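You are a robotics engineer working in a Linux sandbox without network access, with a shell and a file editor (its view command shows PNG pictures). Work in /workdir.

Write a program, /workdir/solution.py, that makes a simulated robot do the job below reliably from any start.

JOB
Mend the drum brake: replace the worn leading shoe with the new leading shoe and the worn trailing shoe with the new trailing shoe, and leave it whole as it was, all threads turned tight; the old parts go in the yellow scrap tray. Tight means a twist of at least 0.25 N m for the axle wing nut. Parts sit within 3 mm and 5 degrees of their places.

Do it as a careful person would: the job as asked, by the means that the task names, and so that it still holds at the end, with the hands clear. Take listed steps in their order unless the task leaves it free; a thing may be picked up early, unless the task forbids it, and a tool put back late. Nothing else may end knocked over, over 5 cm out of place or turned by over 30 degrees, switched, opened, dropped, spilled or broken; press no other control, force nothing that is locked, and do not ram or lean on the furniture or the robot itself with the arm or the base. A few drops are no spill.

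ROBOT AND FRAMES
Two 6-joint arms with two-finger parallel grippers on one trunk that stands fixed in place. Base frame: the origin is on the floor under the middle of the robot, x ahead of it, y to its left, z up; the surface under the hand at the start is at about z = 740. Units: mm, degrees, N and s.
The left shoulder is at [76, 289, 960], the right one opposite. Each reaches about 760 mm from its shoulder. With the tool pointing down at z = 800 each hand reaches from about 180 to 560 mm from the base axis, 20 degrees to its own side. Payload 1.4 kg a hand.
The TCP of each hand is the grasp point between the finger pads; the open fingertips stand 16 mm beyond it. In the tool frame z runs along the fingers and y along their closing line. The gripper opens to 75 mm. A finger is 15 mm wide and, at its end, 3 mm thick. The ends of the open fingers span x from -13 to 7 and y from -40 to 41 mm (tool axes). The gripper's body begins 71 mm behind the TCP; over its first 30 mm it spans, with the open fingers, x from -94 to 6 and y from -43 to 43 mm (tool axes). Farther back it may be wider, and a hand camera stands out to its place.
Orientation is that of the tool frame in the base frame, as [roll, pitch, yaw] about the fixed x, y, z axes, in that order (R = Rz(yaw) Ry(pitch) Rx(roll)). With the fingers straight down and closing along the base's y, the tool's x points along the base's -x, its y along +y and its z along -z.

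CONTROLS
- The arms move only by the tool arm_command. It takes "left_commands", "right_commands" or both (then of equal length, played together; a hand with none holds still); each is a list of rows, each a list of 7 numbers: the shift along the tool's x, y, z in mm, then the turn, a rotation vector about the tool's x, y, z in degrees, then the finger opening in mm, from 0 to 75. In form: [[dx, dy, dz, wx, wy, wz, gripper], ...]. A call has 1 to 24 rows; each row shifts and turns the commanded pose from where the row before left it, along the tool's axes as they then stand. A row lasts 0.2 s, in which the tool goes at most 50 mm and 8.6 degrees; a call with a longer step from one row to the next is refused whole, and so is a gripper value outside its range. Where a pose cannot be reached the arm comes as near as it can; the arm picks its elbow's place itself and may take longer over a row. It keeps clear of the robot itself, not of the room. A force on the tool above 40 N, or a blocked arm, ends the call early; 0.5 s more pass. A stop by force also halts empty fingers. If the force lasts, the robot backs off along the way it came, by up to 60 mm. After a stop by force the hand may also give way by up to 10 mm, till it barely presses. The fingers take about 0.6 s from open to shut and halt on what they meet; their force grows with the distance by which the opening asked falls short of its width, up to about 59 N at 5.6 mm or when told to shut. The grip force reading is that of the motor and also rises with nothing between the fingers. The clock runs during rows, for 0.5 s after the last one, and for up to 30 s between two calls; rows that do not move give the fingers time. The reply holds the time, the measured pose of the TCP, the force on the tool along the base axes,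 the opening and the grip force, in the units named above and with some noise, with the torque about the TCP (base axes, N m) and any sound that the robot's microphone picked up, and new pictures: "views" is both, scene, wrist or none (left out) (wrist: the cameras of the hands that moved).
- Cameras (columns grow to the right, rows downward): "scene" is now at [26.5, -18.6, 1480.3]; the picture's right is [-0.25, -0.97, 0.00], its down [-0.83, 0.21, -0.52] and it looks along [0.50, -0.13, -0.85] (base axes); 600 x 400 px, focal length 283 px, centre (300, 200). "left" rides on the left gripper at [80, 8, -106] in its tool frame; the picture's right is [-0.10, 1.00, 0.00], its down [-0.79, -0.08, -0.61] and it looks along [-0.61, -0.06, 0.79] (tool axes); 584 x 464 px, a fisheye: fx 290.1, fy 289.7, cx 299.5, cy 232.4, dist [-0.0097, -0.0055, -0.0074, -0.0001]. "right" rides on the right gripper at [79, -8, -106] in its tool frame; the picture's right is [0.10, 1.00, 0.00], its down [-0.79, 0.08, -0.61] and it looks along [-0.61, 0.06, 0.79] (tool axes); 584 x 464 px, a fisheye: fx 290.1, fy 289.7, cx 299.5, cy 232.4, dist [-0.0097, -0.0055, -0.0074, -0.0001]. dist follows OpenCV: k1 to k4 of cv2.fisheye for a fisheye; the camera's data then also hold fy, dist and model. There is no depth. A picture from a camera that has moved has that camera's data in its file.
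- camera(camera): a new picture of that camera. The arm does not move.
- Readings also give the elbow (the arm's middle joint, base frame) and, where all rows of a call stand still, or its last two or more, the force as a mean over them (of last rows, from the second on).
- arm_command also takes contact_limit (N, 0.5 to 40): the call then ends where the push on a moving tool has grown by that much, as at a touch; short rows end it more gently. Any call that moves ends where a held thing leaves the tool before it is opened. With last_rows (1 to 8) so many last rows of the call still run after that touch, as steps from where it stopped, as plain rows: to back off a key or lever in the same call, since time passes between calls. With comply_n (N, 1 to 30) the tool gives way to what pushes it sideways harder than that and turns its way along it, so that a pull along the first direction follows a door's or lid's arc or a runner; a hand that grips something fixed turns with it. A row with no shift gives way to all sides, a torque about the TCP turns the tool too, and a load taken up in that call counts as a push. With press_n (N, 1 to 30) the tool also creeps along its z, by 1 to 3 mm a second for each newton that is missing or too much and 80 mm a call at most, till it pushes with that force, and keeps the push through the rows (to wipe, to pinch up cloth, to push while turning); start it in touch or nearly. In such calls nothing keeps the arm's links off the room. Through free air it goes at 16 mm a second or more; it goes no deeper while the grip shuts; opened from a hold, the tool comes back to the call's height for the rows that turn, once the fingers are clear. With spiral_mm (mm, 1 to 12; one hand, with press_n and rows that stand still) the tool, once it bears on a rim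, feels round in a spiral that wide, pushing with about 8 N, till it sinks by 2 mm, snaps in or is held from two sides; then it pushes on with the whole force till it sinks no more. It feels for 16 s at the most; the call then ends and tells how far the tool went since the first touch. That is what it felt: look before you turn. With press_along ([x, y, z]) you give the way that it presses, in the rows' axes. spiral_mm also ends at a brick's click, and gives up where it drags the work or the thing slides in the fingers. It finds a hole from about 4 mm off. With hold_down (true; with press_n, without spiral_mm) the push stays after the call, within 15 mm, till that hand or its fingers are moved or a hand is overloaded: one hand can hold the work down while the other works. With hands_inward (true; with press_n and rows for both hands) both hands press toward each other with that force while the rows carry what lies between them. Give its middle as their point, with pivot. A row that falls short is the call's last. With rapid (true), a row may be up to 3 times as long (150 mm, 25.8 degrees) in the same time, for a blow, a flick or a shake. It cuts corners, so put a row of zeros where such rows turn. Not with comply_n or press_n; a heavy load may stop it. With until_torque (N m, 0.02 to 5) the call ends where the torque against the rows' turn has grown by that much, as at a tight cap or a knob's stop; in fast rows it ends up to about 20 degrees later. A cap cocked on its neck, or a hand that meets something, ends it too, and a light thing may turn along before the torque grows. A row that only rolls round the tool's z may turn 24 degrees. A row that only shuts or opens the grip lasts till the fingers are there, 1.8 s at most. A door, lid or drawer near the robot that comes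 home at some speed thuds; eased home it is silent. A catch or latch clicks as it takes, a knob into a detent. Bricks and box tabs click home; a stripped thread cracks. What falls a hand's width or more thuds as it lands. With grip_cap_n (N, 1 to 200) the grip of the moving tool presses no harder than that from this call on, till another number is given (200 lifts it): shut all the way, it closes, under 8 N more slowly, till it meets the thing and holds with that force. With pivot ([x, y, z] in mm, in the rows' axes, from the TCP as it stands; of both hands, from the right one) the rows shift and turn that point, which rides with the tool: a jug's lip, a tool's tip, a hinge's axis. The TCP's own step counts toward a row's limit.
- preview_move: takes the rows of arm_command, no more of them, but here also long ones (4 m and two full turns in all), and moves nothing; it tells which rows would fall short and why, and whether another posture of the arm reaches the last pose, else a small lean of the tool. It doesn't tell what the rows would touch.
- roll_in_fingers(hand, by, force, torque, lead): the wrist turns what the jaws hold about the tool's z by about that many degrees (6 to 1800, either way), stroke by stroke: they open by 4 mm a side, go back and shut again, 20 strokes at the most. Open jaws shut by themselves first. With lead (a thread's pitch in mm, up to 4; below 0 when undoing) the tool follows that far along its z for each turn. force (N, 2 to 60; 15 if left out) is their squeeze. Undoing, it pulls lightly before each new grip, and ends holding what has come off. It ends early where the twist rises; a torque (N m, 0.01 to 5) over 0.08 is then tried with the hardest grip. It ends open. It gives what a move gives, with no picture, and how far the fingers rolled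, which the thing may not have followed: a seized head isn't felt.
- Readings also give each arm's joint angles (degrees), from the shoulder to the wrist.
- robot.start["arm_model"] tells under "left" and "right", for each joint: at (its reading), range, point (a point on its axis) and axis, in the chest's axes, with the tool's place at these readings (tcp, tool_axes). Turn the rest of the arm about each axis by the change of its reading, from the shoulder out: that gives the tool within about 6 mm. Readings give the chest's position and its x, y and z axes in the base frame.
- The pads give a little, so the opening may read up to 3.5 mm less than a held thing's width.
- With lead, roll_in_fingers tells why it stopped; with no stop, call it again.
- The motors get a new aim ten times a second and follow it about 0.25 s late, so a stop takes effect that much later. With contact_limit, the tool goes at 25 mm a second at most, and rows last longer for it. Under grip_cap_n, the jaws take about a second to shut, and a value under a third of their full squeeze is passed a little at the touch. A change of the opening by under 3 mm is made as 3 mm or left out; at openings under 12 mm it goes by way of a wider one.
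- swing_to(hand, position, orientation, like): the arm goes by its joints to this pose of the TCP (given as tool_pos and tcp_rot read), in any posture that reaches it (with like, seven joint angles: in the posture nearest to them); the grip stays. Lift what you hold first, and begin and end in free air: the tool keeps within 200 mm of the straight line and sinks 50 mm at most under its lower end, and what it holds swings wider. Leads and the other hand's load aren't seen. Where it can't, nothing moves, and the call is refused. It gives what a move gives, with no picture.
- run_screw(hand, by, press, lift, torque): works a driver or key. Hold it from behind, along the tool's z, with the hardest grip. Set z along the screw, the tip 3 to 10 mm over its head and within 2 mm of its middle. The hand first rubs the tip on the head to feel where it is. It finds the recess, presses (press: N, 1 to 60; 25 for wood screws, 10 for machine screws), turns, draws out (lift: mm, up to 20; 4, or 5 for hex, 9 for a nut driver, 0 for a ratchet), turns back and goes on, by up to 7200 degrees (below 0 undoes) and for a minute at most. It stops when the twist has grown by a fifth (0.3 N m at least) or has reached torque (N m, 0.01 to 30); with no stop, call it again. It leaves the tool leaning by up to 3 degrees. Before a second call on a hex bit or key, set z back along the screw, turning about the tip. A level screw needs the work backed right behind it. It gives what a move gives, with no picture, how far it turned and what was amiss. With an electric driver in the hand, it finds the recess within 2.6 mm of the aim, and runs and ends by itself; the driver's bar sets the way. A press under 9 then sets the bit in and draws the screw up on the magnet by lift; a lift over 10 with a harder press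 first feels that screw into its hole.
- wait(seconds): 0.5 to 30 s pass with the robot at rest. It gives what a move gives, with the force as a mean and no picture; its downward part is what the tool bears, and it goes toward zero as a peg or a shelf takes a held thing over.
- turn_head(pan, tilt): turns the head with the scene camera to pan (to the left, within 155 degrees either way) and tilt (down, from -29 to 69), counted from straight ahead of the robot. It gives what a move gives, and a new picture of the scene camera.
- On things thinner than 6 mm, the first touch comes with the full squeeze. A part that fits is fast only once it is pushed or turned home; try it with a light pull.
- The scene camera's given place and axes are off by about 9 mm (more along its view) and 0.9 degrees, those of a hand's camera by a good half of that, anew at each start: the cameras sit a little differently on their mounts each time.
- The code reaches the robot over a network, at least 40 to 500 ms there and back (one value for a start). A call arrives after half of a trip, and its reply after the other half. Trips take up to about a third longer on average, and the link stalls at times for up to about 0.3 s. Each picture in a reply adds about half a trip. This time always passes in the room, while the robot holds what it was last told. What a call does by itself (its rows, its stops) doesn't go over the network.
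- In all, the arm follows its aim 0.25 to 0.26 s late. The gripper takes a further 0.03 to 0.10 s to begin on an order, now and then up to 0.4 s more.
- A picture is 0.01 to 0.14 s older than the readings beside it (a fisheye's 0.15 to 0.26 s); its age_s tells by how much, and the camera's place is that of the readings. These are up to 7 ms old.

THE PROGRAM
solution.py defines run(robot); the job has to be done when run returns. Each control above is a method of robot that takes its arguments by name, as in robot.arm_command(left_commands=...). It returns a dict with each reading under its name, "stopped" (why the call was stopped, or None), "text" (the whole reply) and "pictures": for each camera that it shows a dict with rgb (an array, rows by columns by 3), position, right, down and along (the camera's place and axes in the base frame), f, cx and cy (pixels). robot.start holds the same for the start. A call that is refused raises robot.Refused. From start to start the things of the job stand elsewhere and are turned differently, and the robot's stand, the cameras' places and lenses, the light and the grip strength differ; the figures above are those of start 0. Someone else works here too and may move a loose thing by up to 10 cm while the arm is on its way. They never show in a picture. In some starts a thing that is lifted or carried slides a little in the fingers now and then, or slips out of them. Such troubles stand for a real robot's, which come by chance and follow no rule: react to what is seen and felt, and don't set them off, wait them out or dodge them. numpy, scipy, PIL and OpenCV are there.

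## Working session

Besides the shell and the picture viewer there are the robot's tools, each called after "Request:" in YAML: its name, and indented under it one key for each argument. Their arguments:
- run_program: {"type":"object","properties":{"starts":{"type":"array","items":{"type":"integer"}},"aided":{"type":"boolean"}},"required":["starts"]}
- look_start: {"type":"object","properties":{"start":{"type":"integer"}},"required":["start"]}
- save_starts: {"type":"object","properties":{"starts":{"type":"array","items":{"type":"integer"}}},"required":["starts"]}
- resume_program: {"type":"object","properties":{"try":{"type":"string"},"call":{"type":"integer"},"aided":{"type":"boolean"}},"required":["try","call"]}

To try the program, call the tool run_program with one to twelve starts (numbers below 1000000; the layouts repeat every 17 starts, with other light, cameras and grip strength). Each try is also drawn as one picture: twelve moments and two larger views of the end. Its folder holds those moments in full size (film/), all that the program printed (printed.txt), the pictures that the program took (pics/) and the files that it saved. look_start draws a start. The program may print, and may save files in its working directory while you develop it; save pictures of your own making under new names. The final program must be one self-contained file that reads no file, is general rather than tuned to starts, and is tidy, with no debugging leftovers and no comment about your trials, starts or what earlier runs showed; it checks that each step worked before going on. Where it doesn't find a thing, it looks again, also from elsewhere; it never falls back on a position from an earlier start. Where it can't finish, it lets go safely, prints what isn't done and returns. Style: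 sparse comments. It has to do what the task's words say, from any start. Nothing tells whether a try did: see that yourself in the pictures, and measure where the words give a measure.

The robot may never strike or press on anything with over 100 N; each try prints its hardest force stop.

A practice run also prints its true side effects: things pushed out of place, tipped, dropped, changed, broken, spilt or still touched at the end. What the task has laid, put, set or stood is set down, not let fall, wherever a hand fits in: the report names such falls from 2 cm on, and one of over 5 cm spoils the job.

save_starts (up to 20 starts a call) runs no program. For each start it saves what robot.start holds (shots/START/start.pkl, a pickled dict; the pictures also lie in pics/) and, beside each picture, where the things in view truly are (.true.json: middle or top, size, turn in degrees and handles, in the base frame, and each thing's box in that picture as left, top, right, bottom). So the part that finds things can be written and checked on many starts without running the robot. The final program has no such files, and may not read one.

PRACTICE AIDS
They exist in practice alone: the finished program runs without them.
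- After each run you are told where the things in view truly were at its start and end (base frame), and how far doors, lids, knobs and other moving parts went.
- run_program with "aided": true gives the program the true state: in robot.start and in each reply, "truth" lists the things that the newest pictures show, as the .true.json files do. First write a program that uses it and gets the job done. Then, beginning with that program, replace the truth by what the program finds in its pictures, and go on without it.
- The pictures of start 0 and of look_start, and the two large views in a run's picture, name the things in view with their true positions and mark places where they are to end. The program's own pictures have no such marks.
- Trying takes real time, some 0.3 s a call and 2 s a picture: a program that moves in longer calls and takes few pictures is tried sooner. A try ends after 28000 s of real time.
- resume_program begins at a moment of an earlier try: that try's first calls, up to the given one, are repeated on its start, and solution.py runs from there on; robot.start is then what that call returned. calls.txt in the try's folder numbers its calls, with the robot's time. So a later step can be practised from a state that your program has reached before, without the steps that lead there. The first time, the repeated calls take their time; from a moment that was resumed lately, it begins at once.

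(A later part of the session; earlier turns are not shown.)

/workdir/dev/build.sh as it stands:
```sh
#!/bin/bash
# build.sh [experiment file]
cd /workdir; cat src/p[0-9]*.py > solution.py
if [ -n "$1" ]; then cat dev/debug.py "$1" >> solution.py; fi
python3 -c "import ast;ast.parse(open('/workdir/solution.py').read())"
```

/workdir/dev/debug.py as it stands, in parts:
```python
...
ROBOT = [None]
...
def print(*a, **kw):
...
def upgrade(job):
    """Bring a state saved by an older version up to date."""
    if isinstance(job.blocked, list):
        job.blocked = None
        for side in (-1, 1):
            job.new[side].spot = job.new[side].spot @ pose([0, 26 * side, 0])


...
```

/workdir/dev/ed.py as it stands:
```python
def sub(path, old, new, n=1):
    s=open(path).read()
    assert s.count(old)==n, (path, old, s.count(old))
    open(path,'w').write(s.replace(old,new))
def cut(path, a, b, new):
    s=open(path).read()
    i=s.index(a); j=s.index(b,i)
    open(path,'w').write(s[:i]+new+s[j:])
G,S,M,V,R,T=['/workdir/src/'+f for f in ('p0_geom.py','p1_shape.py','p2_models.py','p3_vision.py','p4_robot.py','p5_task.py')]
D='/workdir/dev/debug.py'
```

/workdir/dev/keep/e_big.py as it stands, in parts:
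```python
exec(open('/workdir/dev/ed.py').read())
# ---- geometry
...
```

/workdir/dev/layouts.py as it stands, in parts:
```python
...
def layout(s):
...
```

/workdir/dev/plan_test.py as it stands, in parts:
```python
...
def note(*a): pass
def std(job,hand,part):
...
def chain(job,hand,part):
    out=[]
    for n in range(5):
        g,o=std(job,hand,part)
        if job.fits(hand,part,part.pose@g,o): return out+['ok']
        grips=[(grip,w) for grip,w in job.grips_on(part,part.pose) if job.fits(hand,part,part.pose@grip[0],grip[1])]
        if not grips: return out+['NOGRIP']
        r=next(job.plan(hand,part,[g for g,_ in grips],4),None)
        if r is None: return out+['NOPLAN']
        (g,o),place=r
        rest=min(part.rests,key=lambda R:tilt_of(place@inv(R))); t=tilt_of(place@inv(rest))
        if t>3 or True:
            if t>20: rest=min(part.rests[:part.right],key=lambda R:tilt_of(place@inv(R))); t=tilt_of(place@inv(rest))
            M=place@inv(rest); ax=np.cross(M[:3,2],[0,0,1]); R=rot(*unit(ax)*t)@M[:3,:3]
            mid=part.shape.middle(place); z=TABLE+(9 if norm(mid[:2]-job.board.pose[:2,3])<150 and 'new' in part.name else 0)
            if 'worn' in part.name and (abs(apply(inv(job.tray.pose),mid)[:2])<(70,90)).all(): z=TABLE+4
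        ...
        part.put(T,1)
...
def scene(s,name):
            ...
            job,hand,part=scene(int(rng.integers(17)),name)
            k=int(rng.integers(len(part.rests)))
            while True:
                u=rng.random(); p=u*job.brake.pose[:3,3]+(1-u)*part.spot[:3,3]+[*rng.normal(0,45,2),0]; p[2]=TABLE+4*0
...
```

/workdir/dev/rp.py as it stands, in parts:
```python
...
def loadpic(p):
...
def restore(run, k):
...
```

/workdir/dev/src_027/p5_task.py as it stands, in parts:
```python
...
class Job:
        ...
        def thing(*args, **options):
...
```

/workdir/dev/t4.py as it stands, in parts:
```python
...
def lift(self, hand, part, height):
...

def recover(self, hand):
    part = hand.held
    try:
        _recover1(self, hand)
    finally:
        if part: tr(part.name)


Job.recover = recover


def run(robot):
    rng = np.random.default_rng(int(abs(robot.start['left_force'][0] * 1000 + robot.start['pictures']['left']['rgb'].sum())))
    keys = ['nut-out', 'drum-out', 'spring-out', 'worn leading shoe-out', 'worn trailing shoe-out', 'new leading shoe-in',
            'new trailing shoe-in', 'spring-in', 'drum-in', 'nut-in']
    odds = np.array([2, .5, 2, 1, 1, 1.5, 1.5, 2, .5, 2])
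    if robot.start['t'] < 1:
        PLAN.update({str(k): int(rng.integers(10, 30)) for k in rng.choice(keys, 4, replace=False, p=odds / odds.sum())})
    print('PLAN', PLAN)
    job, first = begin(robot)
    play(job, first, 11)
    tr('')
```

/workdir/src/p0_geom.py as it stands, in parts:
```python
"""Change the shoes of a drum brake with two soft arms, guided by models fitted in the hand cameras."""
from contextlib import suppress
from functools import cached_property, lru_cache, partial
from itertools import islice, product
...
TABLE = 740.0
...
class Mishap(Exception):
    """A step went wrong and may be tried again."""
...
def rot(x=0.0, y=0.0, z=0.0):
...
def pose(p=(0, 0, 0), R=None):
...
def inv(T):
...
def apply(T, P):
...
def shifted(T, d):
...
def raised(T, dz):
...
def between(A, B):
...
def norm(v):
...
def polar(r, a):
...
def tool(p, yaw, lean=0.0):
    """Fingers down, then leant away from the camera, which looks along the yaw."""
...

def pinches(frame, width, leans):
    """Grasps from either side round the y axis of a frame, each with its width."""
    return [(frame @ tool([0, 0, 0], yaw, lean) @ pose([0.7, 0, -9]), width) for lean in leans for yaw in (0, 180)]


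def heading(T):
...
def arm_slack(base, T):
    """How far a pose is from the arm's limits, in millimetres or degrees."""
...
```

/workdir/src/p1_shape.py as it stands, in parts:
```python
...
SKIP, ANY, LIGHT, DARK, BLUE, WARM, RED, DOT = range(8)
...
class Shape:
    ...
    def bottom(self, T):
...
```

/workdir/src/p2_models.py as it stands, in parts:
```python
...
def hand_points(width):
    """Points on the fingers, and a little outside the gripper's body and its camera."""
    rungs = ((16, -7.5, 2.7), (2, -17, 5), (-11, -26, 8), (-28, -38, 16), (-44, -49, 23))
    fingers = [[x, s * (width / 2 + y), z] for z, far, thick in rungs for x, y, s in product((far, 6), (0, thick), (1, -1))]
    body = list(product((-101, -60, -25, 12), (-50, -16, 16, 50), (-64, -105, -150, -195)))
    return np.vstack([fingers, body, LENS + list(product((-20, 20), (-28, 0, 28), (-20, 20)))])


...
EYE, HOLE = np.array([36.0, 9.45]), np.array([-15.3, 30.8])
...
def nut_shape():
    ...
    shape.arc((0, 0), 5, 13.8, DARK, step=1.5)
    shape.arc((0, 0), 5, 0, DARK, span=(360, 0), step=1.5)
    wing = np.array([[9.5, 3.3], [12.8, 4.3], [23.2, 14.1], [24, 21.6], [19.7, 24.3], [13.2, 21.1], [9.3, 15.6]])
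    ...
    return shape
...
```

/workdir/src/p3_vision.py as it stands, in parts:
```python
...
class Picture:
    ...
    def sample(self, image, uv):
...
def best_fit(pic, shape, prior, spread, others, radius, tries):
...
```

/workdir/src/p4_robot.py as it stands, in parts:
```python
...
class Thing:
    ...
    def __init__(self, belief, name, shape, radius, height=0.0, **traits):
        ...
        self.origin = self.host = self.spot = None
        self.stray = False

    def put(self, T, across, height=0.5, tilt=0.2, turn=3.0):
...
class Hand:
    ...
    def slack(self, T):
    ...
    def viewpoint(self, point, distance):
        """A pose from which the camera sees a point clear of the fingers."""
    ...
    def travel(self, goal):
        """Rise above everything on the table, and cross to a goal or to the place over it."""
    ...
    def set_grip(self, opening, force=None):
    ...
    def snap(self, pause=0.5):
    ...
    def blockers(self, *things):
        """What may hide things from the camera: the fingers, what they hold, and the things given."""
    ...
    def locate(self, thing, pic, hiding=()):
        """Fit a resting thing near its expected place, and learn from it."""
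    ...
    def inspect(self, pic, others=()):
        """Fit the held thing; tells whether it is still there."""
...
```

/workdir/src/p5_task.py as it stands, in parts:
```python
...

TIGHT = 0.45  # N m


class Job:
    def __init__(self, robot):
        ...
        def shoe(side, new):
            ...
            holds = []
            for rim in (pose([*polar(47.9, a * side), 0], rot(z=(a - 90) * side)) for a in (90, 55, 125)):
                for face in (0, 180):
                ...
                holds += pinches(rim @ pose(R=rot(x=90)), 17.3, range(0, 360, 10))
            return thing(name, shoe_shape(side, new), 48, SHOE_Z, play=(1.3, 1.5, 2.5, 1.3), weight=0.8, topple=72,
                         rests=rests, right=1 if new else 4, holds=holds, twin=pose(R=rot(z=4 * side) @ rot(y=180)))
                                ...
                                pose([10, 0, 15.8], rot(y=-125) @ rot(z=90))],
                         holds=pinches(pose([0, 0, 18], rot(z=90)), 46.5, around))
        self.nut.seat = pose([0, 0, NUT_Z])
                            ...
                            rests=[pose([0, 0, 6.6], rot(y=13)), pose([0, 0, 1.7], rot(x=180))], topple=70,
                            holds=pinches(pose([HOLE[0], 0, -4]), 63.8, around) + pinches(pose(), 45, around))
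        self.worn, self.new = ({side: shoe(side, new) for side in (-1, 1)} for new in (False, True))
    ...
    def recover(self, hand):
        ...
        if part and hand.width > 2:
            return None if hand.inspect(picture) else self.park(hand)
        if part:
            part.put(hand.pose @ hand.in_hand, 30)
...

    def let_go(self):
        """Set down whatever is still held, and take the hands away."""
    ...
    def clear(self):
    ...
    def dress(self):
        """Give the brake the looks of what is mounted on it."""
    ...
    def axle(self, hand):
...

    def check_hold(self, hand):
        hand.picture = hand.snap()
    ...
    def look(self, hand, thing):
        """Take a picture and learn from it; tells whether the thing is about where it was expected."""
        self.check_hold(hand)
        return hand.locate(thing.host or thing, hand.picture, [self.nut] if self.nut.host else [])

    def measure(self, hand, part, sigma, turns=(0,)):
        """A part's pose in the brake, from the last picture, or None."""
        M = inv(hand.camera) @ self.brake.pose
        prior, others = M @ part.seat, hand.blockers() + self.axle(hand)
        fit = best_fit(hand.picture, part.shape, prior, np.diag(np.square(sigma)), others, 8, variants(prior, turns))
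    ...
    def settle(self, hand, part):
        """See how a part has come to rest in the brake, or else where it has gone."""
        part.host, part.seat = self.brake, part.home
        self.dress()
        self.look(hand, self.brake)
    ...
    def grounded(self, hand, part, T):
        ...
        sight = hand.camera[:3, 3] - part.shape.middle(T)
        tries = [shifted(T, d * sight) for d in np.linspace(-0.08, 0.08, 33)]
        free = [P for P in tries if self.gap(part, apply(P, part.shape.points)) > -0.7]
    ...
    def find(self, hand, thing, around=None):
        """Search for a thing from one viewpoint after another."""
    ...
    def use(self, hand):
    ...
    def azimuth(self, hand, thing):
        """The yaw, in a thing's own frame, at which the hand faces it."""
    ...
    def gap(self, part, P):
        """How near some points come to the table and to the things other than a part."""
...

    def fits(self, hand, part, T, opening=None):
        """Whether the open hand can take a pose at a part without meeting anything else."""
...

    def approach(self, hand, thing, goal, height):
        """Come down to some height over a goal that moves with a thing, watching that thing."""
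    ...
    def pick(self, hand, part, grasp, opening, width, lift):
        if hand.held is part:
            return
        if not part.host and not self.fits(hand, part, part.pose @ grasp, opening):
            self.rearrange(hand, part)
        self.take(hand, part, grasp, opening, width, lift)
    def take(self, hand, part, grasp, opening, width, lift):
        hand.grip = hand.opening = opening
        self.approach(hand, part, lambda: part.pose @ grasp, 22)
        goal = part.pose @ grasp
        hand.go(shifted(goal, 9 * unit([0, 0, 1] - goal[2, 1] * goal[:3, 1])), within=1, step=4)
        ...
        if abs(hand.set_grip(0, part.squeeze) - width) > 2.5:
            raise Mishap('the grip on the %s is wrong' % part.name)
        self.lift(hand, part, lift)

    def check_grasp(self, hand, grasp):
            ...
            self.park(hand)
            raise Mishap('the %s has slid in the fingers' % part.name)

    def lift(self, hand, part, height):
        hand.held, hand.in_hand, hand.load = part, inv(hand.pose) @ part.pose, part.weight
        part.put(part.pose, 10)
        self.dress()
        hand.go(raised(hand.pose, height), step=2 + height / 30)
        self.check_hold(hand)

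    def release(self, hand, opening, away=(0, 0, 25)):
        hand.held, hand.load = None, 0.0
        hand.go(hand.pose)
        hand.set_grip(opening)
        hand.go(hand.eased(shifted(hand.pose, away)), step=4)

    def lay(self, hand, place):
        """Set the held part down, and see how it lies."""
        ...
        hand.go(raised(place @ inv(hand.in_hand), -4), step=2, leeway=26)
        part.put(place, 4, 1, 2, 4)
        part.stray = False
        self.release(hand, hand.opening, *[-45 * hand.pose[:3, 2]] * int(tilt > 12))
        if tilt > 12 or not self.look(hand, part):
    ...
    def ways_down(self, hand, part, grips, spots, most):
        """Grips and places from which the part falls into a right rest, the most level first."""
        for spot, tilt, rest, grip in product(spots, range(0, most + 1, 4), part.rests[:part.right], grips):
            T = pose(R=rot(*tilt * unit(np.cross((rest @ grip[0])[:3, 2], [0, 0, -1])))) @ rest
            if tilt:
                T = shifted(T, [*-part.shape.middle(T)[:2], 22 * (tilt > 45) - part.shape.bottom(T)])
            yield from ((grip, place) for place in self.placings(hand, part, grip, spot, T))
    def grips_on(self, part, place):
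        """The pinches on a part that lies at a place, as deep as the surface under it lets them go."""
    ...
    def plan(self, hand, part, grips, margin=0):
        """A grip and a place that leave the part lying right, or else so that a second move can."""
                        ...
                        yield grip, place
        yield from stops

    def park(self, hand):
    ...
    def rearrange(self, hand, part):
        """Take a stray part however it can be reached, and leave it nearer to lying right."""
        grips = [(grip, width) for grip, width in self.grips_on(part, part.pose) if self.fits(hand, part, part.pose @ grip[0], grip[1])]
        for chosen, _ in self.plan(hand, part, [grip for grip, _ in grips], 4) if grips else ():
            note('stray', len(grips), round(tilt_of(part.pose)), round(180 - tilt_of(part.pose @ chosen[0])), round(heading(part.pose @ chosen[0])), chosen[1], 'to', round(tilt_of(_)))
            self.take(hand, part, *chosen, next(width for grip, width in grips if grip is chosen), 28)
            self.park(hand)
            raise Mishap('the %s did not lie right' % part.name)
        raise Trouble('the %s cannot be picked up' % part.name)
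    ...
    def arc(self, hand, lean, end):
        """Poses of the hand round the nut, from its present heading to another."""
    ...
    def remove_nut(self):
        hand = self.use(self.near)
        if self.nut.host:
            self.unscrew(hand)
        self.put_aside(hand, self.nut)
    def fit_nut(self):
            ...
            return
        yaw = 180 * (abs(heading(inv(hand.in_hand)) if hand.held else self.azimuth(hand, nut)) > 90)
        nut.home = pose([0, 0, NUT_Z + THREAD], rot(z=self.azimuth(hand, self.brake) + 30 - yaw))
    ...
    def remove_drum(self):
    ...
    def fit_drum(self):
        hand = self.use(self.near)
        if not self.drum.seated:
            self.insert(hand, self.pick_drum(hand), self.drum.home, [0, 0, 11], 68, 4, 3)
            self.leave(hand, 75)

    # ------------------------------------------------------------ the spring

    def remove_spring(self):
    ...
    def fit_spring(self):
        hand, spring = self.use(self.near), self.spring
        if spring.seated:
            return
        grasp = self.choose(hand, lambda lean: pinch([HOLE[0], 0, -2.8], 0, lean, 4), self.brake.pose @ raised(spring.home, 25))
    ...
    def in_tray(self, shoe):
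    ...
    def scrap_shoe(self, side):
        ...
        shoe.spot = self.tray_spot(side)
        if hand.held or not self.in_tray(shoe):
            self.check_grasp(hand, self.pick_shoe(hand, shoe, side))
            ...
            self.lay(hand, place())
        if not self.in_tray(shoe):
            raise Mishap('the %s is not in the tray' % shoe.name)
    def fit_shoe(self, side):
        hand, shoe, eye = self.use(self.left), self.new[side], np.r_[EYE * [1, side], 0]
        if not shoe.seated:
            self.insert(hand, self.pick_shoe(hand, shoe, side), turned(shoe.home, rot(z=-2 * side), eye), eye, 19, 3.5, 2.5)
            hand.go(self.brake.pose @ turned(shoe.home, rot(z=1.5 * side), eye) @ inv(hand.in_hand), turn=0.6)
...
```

View /tmp/o.png

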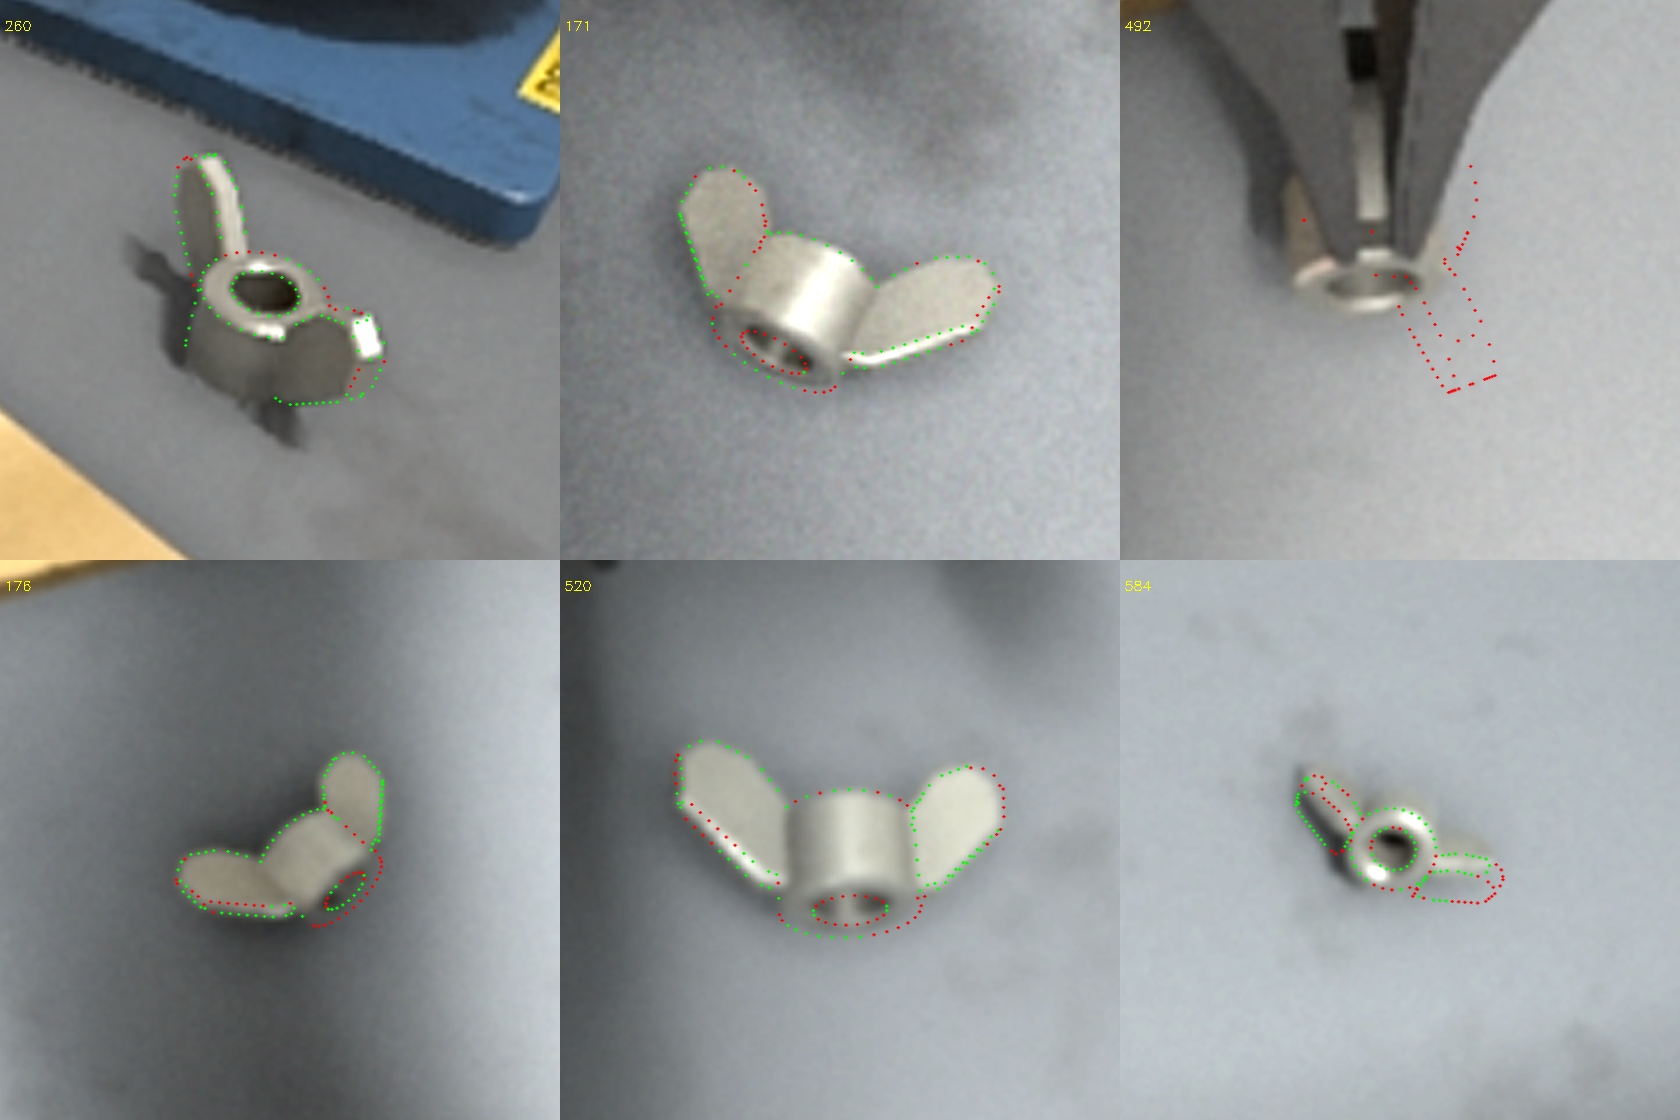

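```bash
cd /workdir; cp -r src dev/src_032; cat > /tmp/e6.py <<'EOF'
exec(open('/workdir/dev/ed.py').read())
sub(M,"shape.arc((0, 0), 5, 0, DARK, span=(360, 0), step=1.5)","shape.arc((0, 0), 5, 0, ANY, step=1.5)")
cut(M,"    rungs = ((16","    return np.vstack([fingers",'''    rungs = [(z, *(np.interp(z, (-44, -11, 16), ends) for ends in ((-49, -26, -7.5), (23, 8, 2.7))))
             for z in (16, 13, 10, 6, 1, -5, -12, -20, -28, -36, -44, -54)]
    fingers = [[x, s * (width / 2 + y), z] for z, far, thick in rungs
               for x, y, s in product(np.linspace(far, 6, 4), (0, thick), (1, -1))]
    body = [*product(np.linspace(-101, 12, 11), np.linspace(-50, 50, 10), [-64]),
            *product((-101, -60, -25, 12), (-50, -16, 16, 50), (-85, -105, -150, -195))]
''')
sub(G,'''def pinches(frame, width, leans):
    """Grasps from either side round the y axis of a frame, each with its width."""
    return [(frame @ tool([0, 0, 0], yaw, lean) @ pose([0.7, 0, -9]), width)''','''def pinches(frame, width, leans, depth=7):
    """Grasps from either side round the y axis of a frame, each with its width."""
    return [(frame @ tool([0, 0, 0], yaw, lean) @ pose([0.7, 0, depth - 16]), width)''')
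sub(T,"pinches(pose(), 45, around))","pinches(pose(), 45, around, 4))")
sub(T,"for a in (90, 55, 125)):","for a in (90, 65, 115, 42, 138)):")
sub(T,", weight=0.8, topple=72,",", weight=0.8,")
sub(R,"        self.stray = False","        self.stray, self.tried = False, []")
cut(T,"    def recover(","    def let_go",'''    def recover(self, hand):
        """Empty the hand, look for a part that it has lost, and see that nothing in the brake has shifted."""
        part, picture = hand.held, hand.snap(1.5)
        if part and hand.width > 2:
            hand.inspect(picture)
            self.park(hand)
        elif part:
            part.put(hand.pose @ hand.in_hand, 30)
            hand.held, hand.load = None, 0.0
            hand.set_grip(hand.opening)
            if norm((part.pose - self.brake.pose)[:2, 3]) < 40:
                hand.travel(hand.viewpoint(apply(self.brake.pose, part.home[:3, 3]), 220))
                self.settle(hand, part)
            else:
                self.find(hand, part)
        else:
            hand.set_grip(hand.opening)
        for part in [] if self.drum.host else [part for part in self.parts if part.host]:
            hand.travel(hand.viewpoint(part.middle, 200))
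            self.settle(hand, part)

''')
sub(T,'''        self.check_hold(hand)
        return hand.locate(thing.host or thing''','''        self.check_hold(hand)
        if thing.stray and norm(thing.middle - self.brake.pose[:3, 3]) < 130:
            hand.locate(self.brake, hand.picture, [thing])
        return hand.locate(thing.host or thing''')
sub(T,'''        part.host, part.seat = self.brake, part.home
''','''        part.host, part.seat, part.stray = self.brake, part.home, False
''')
sub(T,"np.linspace(-0.08, 0.08, 33)","np.linspace(-0.12, 0.12, 49)")
cut(T,"    def fits(","    def approach",'''    def fits(self, hand, part, T, opening=None, margin=0):
        """Whether the open hand can take a pose at a part, at most brushing what lies under the fingers."""
        P = apply(raised(T, 3 + margin), hand_points(opening or hand.grip))
        return P[:, 2].min() > TABLE + margin and arm_slack(hand.base, T) > -9 and hand.slack(T) > 3 and self.gap(part, P) > margin

    def promising(self, hand, part, grasp, opening, margin):
        """Whether a grasp fits, and is not like one that has failed; the first gets a second chance."""
        T = part.pose @ grasp
        untried = all(norm(between(T, old) * [1, 1, 1, 0.4, 0.4, 0.4]) > 8 for old in part.tried[1:])
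        return untried and self.fits(hand, part, T, opening, margin)

''')
sub(T,'''        if hand.held is part:
            return
        if not part.host and not self.fits(hand, part, part.pose @ grasp, opening):
''','''        if not part.host and not self.promising(hand, part, grasp, opening, 3 * part.stray):
''')
sub(T,'''        hand.grip = hand.opening = opening
        self.approach(hand, part''','''        hand.grip = hand.opening = opening
        part.tried.append(part.pose @ grasp)
        self.approach(hand, part''')
sub(T,'''            raise Mishap('the grip on the %s is wrong' % part.name)
        self.lift(''','''            hand.set_grip(opening)
            self.find(hand, part)
            raise Mishap('the grip on the %s is wrong' % part.name)
        self.lift(''')
sub(T,'''            self.park(hand)
            raise Mishap('the %s has slid''','''            raise Mishap('the %s has slid''')
sub(T,'''step=2 + height / 30)
        self.check_hold(hand)
''','''step=2 + height / 30)
        self.check_hold(hand)
        part.tried.clear()
''')
cut(T,"        grips = [(grip, width) for grip, width in self.grips_on(part, part.pose)","            note('stray'",'''        grips = self.grips_on(part, part.pose)
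        for margin in (6, 3, 0, -1.5):
            good = [grip for grip, _ in grips if self.promising(hand, part, *grip, margin)]
            if good:
                break
        for chosen, _ in self.plan(hand, part, good, 4) if good else ():
''')
sub(T,"note('stray', len(grips),","note('stray', len(good), margin,")
sub(T,'''            self.park(hand)
            raise Mishap('the %s did not lie right' % part.name)''','''            raise Mishap('the %s did not lie right' % part.name)''')
sub(T,'''"""Take a stray part however it can be reached, and leave it nearer to lying right."""''','''"""Take a stray part however it can be reached, so that it is laid down anew."""''')
sub(T,'''        yaw = 180 * (abs(heading(inv(hand.in_hand)) if hand.held else self.azimuth(hand, nut)) > 90)''','''        yaw = 180 * (abs(self.azimuth(hand, nut)) > 90)''')
sub(T,"        if hand.held or not self.in_tray(shoe):","        if not self.in_tray(shoe):")
sub(T,'''        hand, shoe, eye = self.use(self.left), self.new[side], np.r_[EYE * [1, side], 0]
        if not shoe.seated:
''','''        shoe, eye = self.new[side], np.r_[EYE * [1, side], 0]
        if not shoe.seated:
            self.remove_spring()
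            hand = self.use(self.left)
''')
sub(T,'''        hand, spring = self.use(self.near), self.spring
        if spring.seated:
''','''        for side in self.new:
            self.fit_shoe(side)
        hand, spring = self.use(self.near), self.spring
        if spring.seated:
''')
sub(T,'''        hand = self.use(self.near)
        if not self.drum.seated:
''','''        if not self.drum.seated:
            self.remove_drum()
            self.fit_spring()
            hand = self.use(self.near)
''')
sub(T,"range(0, most + 1, 4), part.rests[:part.right], grips):","range(0, most + 1, 4), part.rests[:part.right], grips):")
sub(T,"22 * (tilt > 45) - part.shape.bottom(T)","DROP * (tilt > 45) - part.shape.bottom(T)")
sub(T,"TIGHT = 0.45  # N m\n","TIGHT = 0.45  # N m\nDROP = 0\n")
sub(D,"    if isinstance(job.blocked, list):","    for p in job.parts:\n        p.__dict__.setdefault('tried', [])\n    if isinstance(job.blocked, list):")
t='/workdir/dev/plan_test.py'
cut(t,"        if job.fits(hand,part,part.pose@g,o)","        if r is None",'''        if job.fits(hand,part,part.pose@g,o,3*(n==0)): return out+['ok']
        grips=job.grips_on(part,part.pose)
        for margin in (6,3,0,-1.5):
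            good=[g for g,_ in grips if job.promising(hand,part,*g,margin)]
            if good: break
        if not good: return out+['NOGRIP']
        if margin<6: out.append(margin)
        r=next(job.plan(hand,part,good,4),None)
''')
sub(t,"            k=int(rng.integers(len(part.rests)))\n","            k=int(rng.integers(len(part.rests))) if 'K' not in os.environ else int(os.environ['K'])\n")
EOF
python3 /tmp/e6.py;  export OMP_NUM_THREADS=1 OPENBLAS_NUM_THREADS=1; (K=1 timeout 280 python3 dev/plan_test.py 1 6 spring  > /tmp/a.txt 2>&1 &) ; K=1 timeout 280 python3 dev/plan_test.py 2 6 'new leading shoe' 'new trailing shoe'; cat /tmp/a.txt
```

```text
new leading shoe l rest 1 [515. 173.] 65 brake [485.  27.] ['l0/h64>r1/t0', 'l0/h0>r1/t0', 'l0/h0>r1/t0', 'l0/h0>r1/t0', 'l0/h0>r1/t0', 'LOOP'] 33s
new leading shoe l rest 1 [477.  89.] -144 brake [503. -84.] ['l30/h61>r2/t0', 'l38/h-89>r0/t15', 'ok'] 30s
new leading shoe l rest 1 [435. 241.] 173 brake [485.  77.] ['l45/h-138>r3/t0', 'l22/h0>r0/t19', 'ok'] 7s
new leading shoe l rest 1 [499. 127.] -159 brake [492. -31.] ['l0/h21>r1/t0', 'l45/h93>r3/t0', 'l22/h0>r0/t19', 'ok'] 57s
new leading shoe l rest 1 [480. 260.] -113 brake [520.  93.] ['l30/h91>r2/t0', 'l38/h-45>r0/t15', 'ok'] 14s
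new leading shoe l rest 1 [448.  52.] 132 brake [506. -80.] ['l39/h84>r2/t0', 'l38/h-31>r0/t15', 'ok'] 16s
[((1, 'LOOP'), 1), ((1, 'ok'), 5)]
new trailing shoe l rest 1 [427.  53.] 138 brake [503. -84.] ['l44/h89>r3/t0', 'l21/h-28>r0/t19', 'ok'] 22s
new trailing shoe l rest 1 [580. 207.] 146 brake [512.  18.] ['l0/h98>r1/t0', 'l45/h-132>r3/t0', 'l21/h-45>r0/t19', 'ok'] 18s
new trailing shoe l rest 1 [444. 301.] -5 brake [485.  27.] ['l40/h127>r2/t0', 'l37/h30>r0/t15', 'ok'] 6s
new trailing shoe l rest 1 [458. 373.] 108 brake [520.  93.] ['l29/h132>r2/t0', 'l37/h30>r0/t15', 'ok'] 15s
new trailing shoe l rest 1 [411. 215.] 62 brake [520.  93.] ['l29/h86>r2/t0', 'l37/h30>r0/t15', 'ok'] 15s
new trailing shoe l rest 1 [509. 314.] 57 brake [502.  67.] ['l29/h82>r2/t0', 'l37/h15>r0/t15', 'ok'] 13s
[((1, 'ok'), 6)]
spring l rest 1 [379. 145.] 18 brake [485.  77.] ['l0/h17>r1/t0', 'l0/h-27>r1/t0', 'l0/h-27>r1/t0', 'l0/h-27>r1/t0', 'l0/h-27>r1/t0', 'LOOP'] 30s
spring l rest 1 [348. 173.] -61 brake [485.  77.] ['l0/h-61>r1/t0', 'l0/h-27>r1/t0', 'l0/h-27>r1/t0', 'l0/h-27>r1/t0', 'l0/h-27>r1/t0', 'LOOP'] 31s
spring r rest 1 [ 421. -165.] -35 brake [512. -91.] ['NOGRIP'] 1s
spring l rest 1 [358. 139.] -79 brake [512.  18.] [3, 'l0/h-79>r1/t0', 'l0/h-25>r1/t0', 'l0/h-25>r1/t0', 'l0/h-25>r1/t0', 'l0/h-25>r1/t0', 'LOOP'] 38s
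spring l rest 1 [415. 196.] 150 brake [485.  77.] ['l0/h-29>r1/t0', 'l0/h92>r1/t0', 'l0/h92>r1/t0', 'l0/h92>r1/t0', 'l0/h92>r1/t0', 'LOOP'] 48s
spring l rest 1 [379.  72.] -86 brake [485.  77.] ['NOGRIP'] 1s
[((1, 'LOOP'), 4), ((1, 'NOGRIP'), 2)]
```

```bash
cd /workdir; cat > /tmp/e7.py <<'EOF'
exec(open('/workdir/dev/ed.py').read())
sub(T,"DROP * (tilt > 45)","22 * (tilt > 45)")
sub(T,"DROP = 0\n","")
sub(T,"        yield from stops\n","        yield from random.sample(stops, len(stops))\n")
sub(G,"from contextlib import suppress\n","import random\nfrom contextlib import suppress\n")
sub(T,"holds=pinches(pose([0, 0, 18], rot(z=90)), 46.5, around))","""holds=pinches(pose([0, 0, 18], rot(z=90)), 46.5, around) + pinches(pose([0, 0, 7]), 17.7, around, 3)
                         + pinches(pose([0, 0, 7], rot(x=90)), 13, (-20, 0, 20, 160, 180, 200), 3))""")
sub(T,"pinches(pose(), 45, around, 4))","""pinches(pose(), 45, around, 4)
                            + [hold for a in (-45, 0, 45) for hold in pinches(pose([*polar(21.5, a), 0], rot(z=a + 90)), 3, range(0, 360, 20), 4)])""")
sub(T,"for part in [] if self.drum.host else [part for part in self.parts if part.host]:\n            hand.travel(hand.viewpoint(part.middle, 200))\n            self.settle(hand, part)",
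"""for part in self.parts:
            if part.host and not self.on_brake(self.drum):
                hand.travel(hand.viewpoint(part.middle, 200))
                self.settle(hand, part)""")
sub(T,"    def check_hold(","""    def on_brake(self, part):
        return norm((part.middle - self.brake.pose[:3, 3])[:2]) < 75 + part.radius / 2

    def litter(self):
        return [part for part in self.parts if part.stray and self.on_brake(part)]

    def check_hold(""")
sub(T,"""        if thing.stray and norm(thing.middle - self.brake.pose[:3, 3]) < 130:
            hand.locate(self.brake, hand.picture, [thing])
        return hand.locate(thing.host or thing, hand.picture, [self.nut] if self.nut.host else [])""",
"""        hiding = self.litter() + [self.nut] * bool(self.nut.host)
        if thing in self.litter():
            hand.locate(self.brake, hand.picture, hiding)
            return hand.locate(thing, hand.picture)
        return hand.locate(thing.host or thing, hand.picture, hiding)""")
sub(T,"M @ part.seat, hand.blockers() + self.axle(hand)","M @ part.seat, hand.blockers(*self.litter()) + self.axle(hand)")
sub(T,"""        part.put(part.pose, 10)
        self.dress()
""","""        part.put(part.pose, 10)
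        part.stray = False
        self.dress()
""")
sub(T,"""        part.put(place, 4, 1, 2, 4)
        part.stray = False
""","""        part.put(place, 4, 1, 2, 4)
""")
EOF
python3 /tmp/e7.py; cat > /tmp/z.py <<'EOF'
__name__='x'
exec(open('/workdir/dev/plan_test.py').read())
for s in range(17):
    out=[]
    job=layout(s)
    for side,shoe in job.new.items():
        g,o=std(job,job.left,shoe); out.append([m for m in (6,3,0,-1.5,-9) if job.fits(job.left,shoe,shoe.pose@g,o,m)][:1])
    job,hand,part=scene(s,'spring')
    for p in (job.spring,job.drum,job.nut):
        g,o=std(job,hand,p); out.append([m for m in (6,3,0,-1.5,-9) if job.fits(hand,p,p.pose@g,o,m)][:1])
    print(s,hand.side[0],out)
EOF
export OMP_NUM_THREADS=1 OPENBLAS_NUM_THREADS=1; (K=1 timeout 280 python3 dev/plan_test.py 1 8 spring  > /tmp/a.txt 2>&1 &) ; python3 /tmp/z.py;  timeout 280 python3 dev/plan_test.py 3 12 nut; cat /tmp/a.txt
```

```text
0 r [[6], [6], [6], [6], [6]]
1 l [[6], [6], [6], [6], [6]]
2 l [[6], [6], [6], [6], [6]]
3 r [[6], [6], [6], [6], [6]]
4 r [[6], [6], [6], [6], [6]]
5 l [[6], [6], [6], [6], [6]]
6 l [[6], [6], [6], [6], [6]]
7 r [[6], [6], [6], [6], [6]]
8 l [[6], [6], [6], [6], [6]]
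9 l [[6], [6], [6], [6], [6]]
10 l [[6], [6], [6], [6], [6]]
11 l [[6], [6], [6], [6], [6]]
12 l [[6], [6], [6], [6], [6]]
13 l [[6], [6], [6], [6], [6]]
14 l [[6], [6], [6], [6], [6]]
15 r [[6], [6], [6], [6], [6]]
16 l [[6], [6], [6], [6], [6]]
nut l rest 0 [402. 177.] -146 brake [512.  18.] ['ok'] 0s
nut l rest 2 [404. 127.] -139 brake [492.  64.] ['l33/h40>r0/t7', 'ok'] 0s
nut r rest 1 [ 401. -169.] -73 brake [512. -91.] ['l20/h17>r1/t0', 'l14/h0>r0/t23', 'ok'] 0s
nut l rest 1 [534. 168.] 98 brake [530.  68.] ['l0/h8>r1/t0', 'l30/h-21>r0/t7', 'ok'] 0s
nut l rest 0 [377. 236.] 87 brake [485.  77.] ['l0/h-2>r0/t0', 'ok'] 0s
nut r rest 3 [256.  41.] 66 brake [503. -84.] ['l21/h65>r1/t0', 'l44/h58>r0/t0', 'ok'] 0s
nut r rest 4 [ 408. -151.] -143 brake [506. -80.] ['l9/h36>r1/t0', 'l0/h-39>r1/t0', 'l35/h20>r0/t11', 'ok'] 0s
nut l rest 4 [456. 175.] 71 brake [502.  67.] [3, 'l9/h-108>r1/t0', 'l24/h36>r0/t15', 'ok'] 0s
nut l rest 1 [478. 134.] 89 brake [512.  18.] ['l0/h88>r1/t0', 'l30/h-8>r0/t15', 'ok'] 0s
nut r rest 3 [ 414. -277.] 103 brake [506. -80.] ['l3/h13>r1/t0', 'l35/h20>r0/t11', 'ok'] 0s
nut l rest 3 [423. 196.] -110 brake [492.  64.] ['l42/h-110>r0/t3', 'ok'] 0s
nut l rest 1 [404.  88.] 65 brake [508.  35.] [0, 'l19/h-25>r1/t0', 'l24/h-13>r0/t15', 'ok'] 1s
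[((0, 'ok'), 2), ((1, 'ok'), 4), ((2, 'ok'), 1), ((3, 'ok'), 3), ((4, 'ok'), 2)]
spring l rest 1 [379. 145.] 18 brake [485.  77.] ['l45/h17>r0/t59', 'ok'] 0s
spring l rest 1 [348. 173.] -61 brake [485.  77.] ['l44/h-61>r0/t59', 'ok'] 0s
spring r rest 1 [ 421. -165.] -35 brake [512. -91.] ['l0/h55>r1/t0', 'l39/h49>r0/t63', 'ok'] 1s
spring l rest 1 [358. 139.] -79 brake [512.  18.] ['l0/h55>r1/t0', 'l39/h-55>r0/t63', 'ok'] 1s
spring l rest 1 [415. 196.] 150 brake [485.  77.] ['l0/h-29>r1/t0', 'l40/h92>r0/t59', 'ok'] 1s
spring l rest 1 [379.  72.] -86 brake [485.  77.] [0, 'l0/h-131>r1/t0', 'l39/h-27>r0/t63', 'ok'] 1s
spring l rest 1 [356. 125.] 121 brake [492.  64.] ['l0/h-104>r1/t0', 'l39/h-39>r0/t63', 'ok'] 1s
spring l rest 1 [355. 119.] 110 brake [485.  27.] ['l0/h-70>r1/t0', 'l40/h89>r0/t59', 'ok'] 1s
[((1, 'ok'), 8)]
```

```bash
cd /workdir; dev/build.sh dev/t4.py; cat runs/032_start310/printed.txt 2>/dev/null | tail -3; ls runs/032_start310 | head
```

```text
PLAN {'drum-in': 20, 'spring-out': 11, 'nut-in': 23, 'spring-in': 17}
log.pkl
notes.txt
ov001.jpg
ov002.jpg
ov003.jpg
ov004.jpg
ov005.jpg
ov006.jpg
pics
printed.txt
```

Request:
run_program:
  starts: [311,313,315,316,317,318]
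  aided: true

```text
start 311: the program ran to its end; ended at 1905 s after 640 calls; force stops 0; side effects: br worn0 was dropped, not set down; picture: runs/033_start311/film.png
truly, at the start (base frame, mm): brake back plate middle [492.0, 64.0, 798.0], turned -85.0 degrees; new leading shoe middle [479.0, 266.0, 758.0], turned -90.0 degrees; new trailing shoe middle [479.0, 349.0, 758.0], turned 90.0 degrees; brake drum middle [492.0, 64.0, 807.0], turned -85.0 degrees; axle wing nut middle [492.0, 64.0, 849.0], turned -85.0 degrees; tray top [536.0, -204.0, 744.0], turned -78.0 degrees; yellow scrap tray middle [536.0, -204.0, 757.0], turned -78.0 degrees; brake parts board middle [549.0, 362.0, 749.0], turned -90.0 degrees
truly, at the end (base frame, mm): brake back plate middle [492.0, 64.0, 798.0], turned -85.0 degrees; new leading shoe middle [476.0, 264.0, 773.0], turned 128.0 degrees; new trailing shoe middle [478.0, 348.0, 758.0], turned 90.0 degrees; red horseshoe spring middle [343.0, 186.0, 742.0], turned -112.0 degrees; brake drum middle [317.0, 57.0, 770.0], turned -100.0 degrees; axle wing nut middle [349.0, 304.0, 752.0], turned 43.0 degrees; worn leading shoe middle [538.0, -242.0, 753.0], turned -78.0 degrees; worn trailing shoe middle [489.0, 90.0, 785.0], turned 95.0 degrees; tray top [536.0, -204.0, 744.0], turned -78.0 degrees; brake parts board middle [549.0, 362.0, 749.0], turned -90.0 degrees; yellow scrap tray middle [536.0, -204.0, 757.0], turned -78.0 degrees
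PLAN {'worn leading shoe-out': 23, 'new leading shoe-in': 18, 'nut-out': 17, 'drum-out': 11}
FAILED 5 fit the new leading shoe Trouble('the new leading shoe was not found') @638

start 313: the program did not end by itself; ended at 75 s after 32 calls; force stops 0; side effects: none; picture: runs/033_start313/film.png
truly, at the start (base frame, mm): brake back plate middle [512.0, -91.0, 798.0], turned -103.0 degrees; new leading shoe middle [482.0, 114.0, 758.0], turned -89.0 degrees; new trailing shoe middle [480.0, 196.0, 758.0], turned 91.0 degrees; brake drum middle [512.0, -91.0, 807.0], turned -103.0 degrees; axle wing nut middle [512.0, -91.0, 849.0], turned -103.0 degrees; tray top [487.0, -315.0, 744.0], turned -91.0 degrees; yellow scrap tray middle [487.0, -315.0, 757.0], turned -91.0 degrees; brake parts board middle [550.0, 211.0, 749.0], turned -89.0 degrees
truly, at the end (base frame, mm): brake back plate middle [512.0, -91.0, 798.0], turned -103.0 degrees; new leading shoe middle [482.0, 114.0, 758.0], turned -89.0 degrees; new trailing shoe middle [480.0, 196.0, 758.0], turned 91.0 degrees; brake drum middle [512.0, -91.0, 807.0], turned -103.0 degrees; axle wing nut middle [512.0, -91.0, 849.0], turned -103.0 degrees; tray top [487.0, -315.0, 744.0], turned -91.0 degrees; yellow scrap tray middle [487.0, -315.0, 757.0], turned -91.0 degrees; drum brake leaflet middle [815.0, -73.0, 873.0], turned -90.0 degrees; brake parts board middle [550.0, 211.0, 749.0], turned -89.0 degrees
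PLAN {'spring-in': 20, 'nut-out': 11, 'spring-out': 10, 'new leading shoe-in': 25}

start 315: the program did not end by itself; ended at 1251 s after 490 calls; force stops 0; side effects: br worn1 was dropped, not set down; picture: runs/033_start315/film.png
truly, at the start (base frame, mm): brake back plate middle [514.0, 13.0, 798.0], turned -88.0 degrees; new leading shoe middle [475.0, 196.0, 758.0], turned -90.0 degrees; new trailing shoe middle [475.0, 278.0, 758.0], turned 90.0 degrees; brake drum middle [514.0, 13.0, 807.0], turned -88.0 degrees; axle wing nut middle [514.0, 13.0, 849.0], turned -88.0 degrees; tray top [542.0, -283.0, 744.0], turned -66.0 degrees; brake parts board middle [545.0, 292.0, 749.0], turned -90.0 degrees; yellow scrap tray middle [542.0, -283.0, 757.0], turned -66.0 degrees
truly, at the end (base frame, mm): brake back plate middle [510.0, 16.0, 798.0], turned -87.0 degrees; new leading shoe middle [511.0, -11.0, 785.0], turned -88.0 degrees; new trailing shoe middle [508.0, 42.0, 785.0], turned 93.0 degrees; red horseshoe spring middle [512.0, 17.0, 788.0], turned -85.0 degrees; brake drum middle [344.0, 12.0, 770.0], turned -101.0 degrees; axle wing nut middle [332.0, 232.0, 752.0], turned -15.0 degrees; worn leading shoe middle [556.0, -319.0, 753.0], turned -67.0 degrees; worn trailing shoe middle [529.0, -272.0, 753.0], turned 101.0 degrees; tray top [542.0, -283.0, 744.0], turned -66.0 degrees; yellow scrap tray middle [542.0, -283.0, 757.0], turned -66.0 degrees; drum brake leaflet middle [816.0, 68.0, 873.0], turned -92.0 degrees; brake parts board middle [545.0, 292.0, 749.0], turned -90.0 degrees
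PLAN {'nut-out': 28, 'nut-in': 15, 'worn trailing shoe-out': 21, 'spring-in': 28}

start 316: the program did not end by itself; ended at 94 s after 41 calls; force stops 0; side effects: br nut is still touched; picture: runs/033_start316/film.png
truly, at the start (base frame, mm): brake back plate middle [502.0, 67.0, 798.0], turned -86.0 degrees; new leading shoe middle [475.0, 246.0, 758.0], turned -90.0 degrees; new trailing shoe middle [475.0, 328.0, 758.0], turned 90.0 degrees; brake drum middle [502.0, 67.0, 807.0], turned -86.0 degrees; axle wing nut middle [502.0, 67.0, 849.0], turned -86.0 degrees; tray top [491.0, -244.0, 744.0], turned -81.0 degrees; yellow scrap tray middle [491.0, -244.0, 757.0], turned -81.0 degrees; brake parts board middle [545.0, 342.0, 749.0], turned -90.0 degrees
truly, at the end (base frame, mm): brake back plate middle [502.0, 67.0, 798.0], turned -86.0 degrees; new leading shoe middle [475.0, 246.0, 758.0], turned -90.0 degrees; new trailing shoe middle [475.0, 328.0, 758.0], turned 90.0 degrees; brake drum middle [502.0, 67.0, 807.0], turned -86.0 degrees; axle wing nut middle [502.0, 67.0, 849.0], turned -86.0 degrees; tray top [491.0, -244.0, 744.0], turned -81.0 degrees; brake parts board middle [545.0, 342.0, 749.0], turned -90.0 degrees; drum brake leaflet middle [822.0, 95.0, 873.0], turned -88.0 degrees; yellow scrap tray middle [491.0, -244.0, 757.0], turned -81.0 degrees
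PLAN {'drum-in': 13, 'spring-in': 15, 'nut-in': 18, 'drum-out': 14}

start 317: the simulator could not run this start; take another

start 318: the program did not end by itself; ended at 57 s after 26 calls; force stops 0; side effects: none; picture: runs/033_start318/film.png
truly, at the start (base frame, mm): brake back plate middle [508.0, 35.0, 798.0], turned -81.0 degrees; new leading shoe middle [480.0, 259.0, 758.0], turned -91.0 degrees; new trailing shoe middle [481.0, 342.0, 758.0], turned 89.0 degrees; brake drum middle [508.0, 35.0, 807.0], turned -81.0 degrees; axle wing nut middle [508.0, 35.0, 849.0], turned -81.0 degrees; tray top [468.0, -204.0, 744.0], turned -115.0 degrees; yellow scrap tray middle [468.0, -204.0, 757.0], turned -115.0 degrees; brake parts board middle [551.0, 355.0, 749.0], turned -91.0 degrees
truly, at the end (base frame, mm): brake back plate middle [508.0, 35.0, 798.0], turned -81.0 degrees; new leading shoe middle [480.0, 259.0, 758.0], turned -91.0 degrees; new trailing shoe middle [481.0, 342.0, 758.0], turned 89.0 degrees; brake drum middle [508.0, 35.0, 807.0], turned -81.0 degrees; axle wing nut middle [508.0, 35.0, 849.0], turned -81.0 degrees; tray top [468.0, -204.0, 744.0], turned -115.0 degrees; brake parts board middle [551.0, 355.0, 749.0], turned -91.0 degrees; yellow scrap tray middle [468.0, -204.0, 757.0], turned -115.0 degrees
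PLAN {'new trailing shoe-in': 13, 'nut-out': 28, 'spring-in': 22, 'spring-out': 27}
```

```bash
cd /workdir; free -m; cat /sys/fs/cgroup/memory.max /sys/fs/cgroup/memory.events 2>/dev/null; for s in 313 315 316 318; do tail -2 runs/033_start$s/printed.txt; tail -1 runs/033_start$s/notes.txt | cut -c1-150; done; ps aux --sort=-rss | head -5 | cut -c1-200; df -h /workdir /tmp | cat; du -sh runs
cat > /tmp/m.py <<'EOF'
exec(open('/workdir/dev/rp.py').read())
import resource
job=restore('033_start311',1)
rss=lambda: resource.getrusage(0).ru_maxrss//1024
print('start',rss())
rp=ROBOT[0]
for c in [c for c in rp.files if c>30][:25]:
    pic=Picture(loadpic(rp.files[c])); h=job.left; h.note(rp.L[c-1][3])
    best_fit(pic,job.brake.shape,inv(h.camera)@job.brake.pose,np.eye(6),(),10,[inv(h.camera)@job.brake.pose]); print(rss(),end=' ')
EOF
python3 /tmp/m.py
```

```text
               total        used        free      shared  buff/cache   available
Mem:            3984         280        3793          13          68        3704
Swap:              0           0           0
PLAN {'spring-in': 20, 'nut-out': 11, 'spring-out': 10, 'new leading shoe-in': 25}
    lean 20 @31
PLAN {'nut-out': 28, 'nut-in': 15, 'worn trailing shoe-out': 21, 'spring-in': 28}
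    MISHAP the spring was not where it had been @484
PLAN {'drum-in': 13, 'spring-in': 15, 'nut-in': 18, 'drum-out': 14}
   10 l meas nut sup 0.77 sh 0.82 d [ 0.2 -0.  -0.2  0.2  0.3 88.6] @39
PLAN {'new trailing shoe-in': 13, 'nut-out': 28, 'spring-in': 22, 'spring-out': 27}
   5 l see new leading shoe sup 0.92 sh 1.00 d [ 0.5 -0.1 -1.   0.   0.   0. ] at [469.8 290.2  18. ] [ 0.3 -0.1 -1.5] @23
USER       PID %CPU %MEM    VSZ   RSS TTY      STAT START   TIME COMMAND
root         1  0.3  0.3  66616 14296 ?        S<Ll Dec30   3:19 /process_api --firecracker-init --addr 0.0.0.0:2024 --max-ws-buffer-size 32768 --block-local-connections --log-vsock-port 5002 --contro
agent    20282  0.0  0.1   7112  4216 ?        R    09:52   0:00 ps aux --sort=-rss
agent    20264  0.0  0.0   6332  3576 ?        S    09:52   0:00 bash /dev/fd/3
Filesystem      Size  Used Avail Use% Mounted on
/dev/vda        252G  3.6G   78G   5% /
/dev/vda        252G  3.6G   78G   5% /
2.2G	runs
start 136
193 254 314 372 431 431 431 487 547 607 667 727 787 843 908 969 1013 1075 1138 1205 1270 1335 1400 1464 1520 
```

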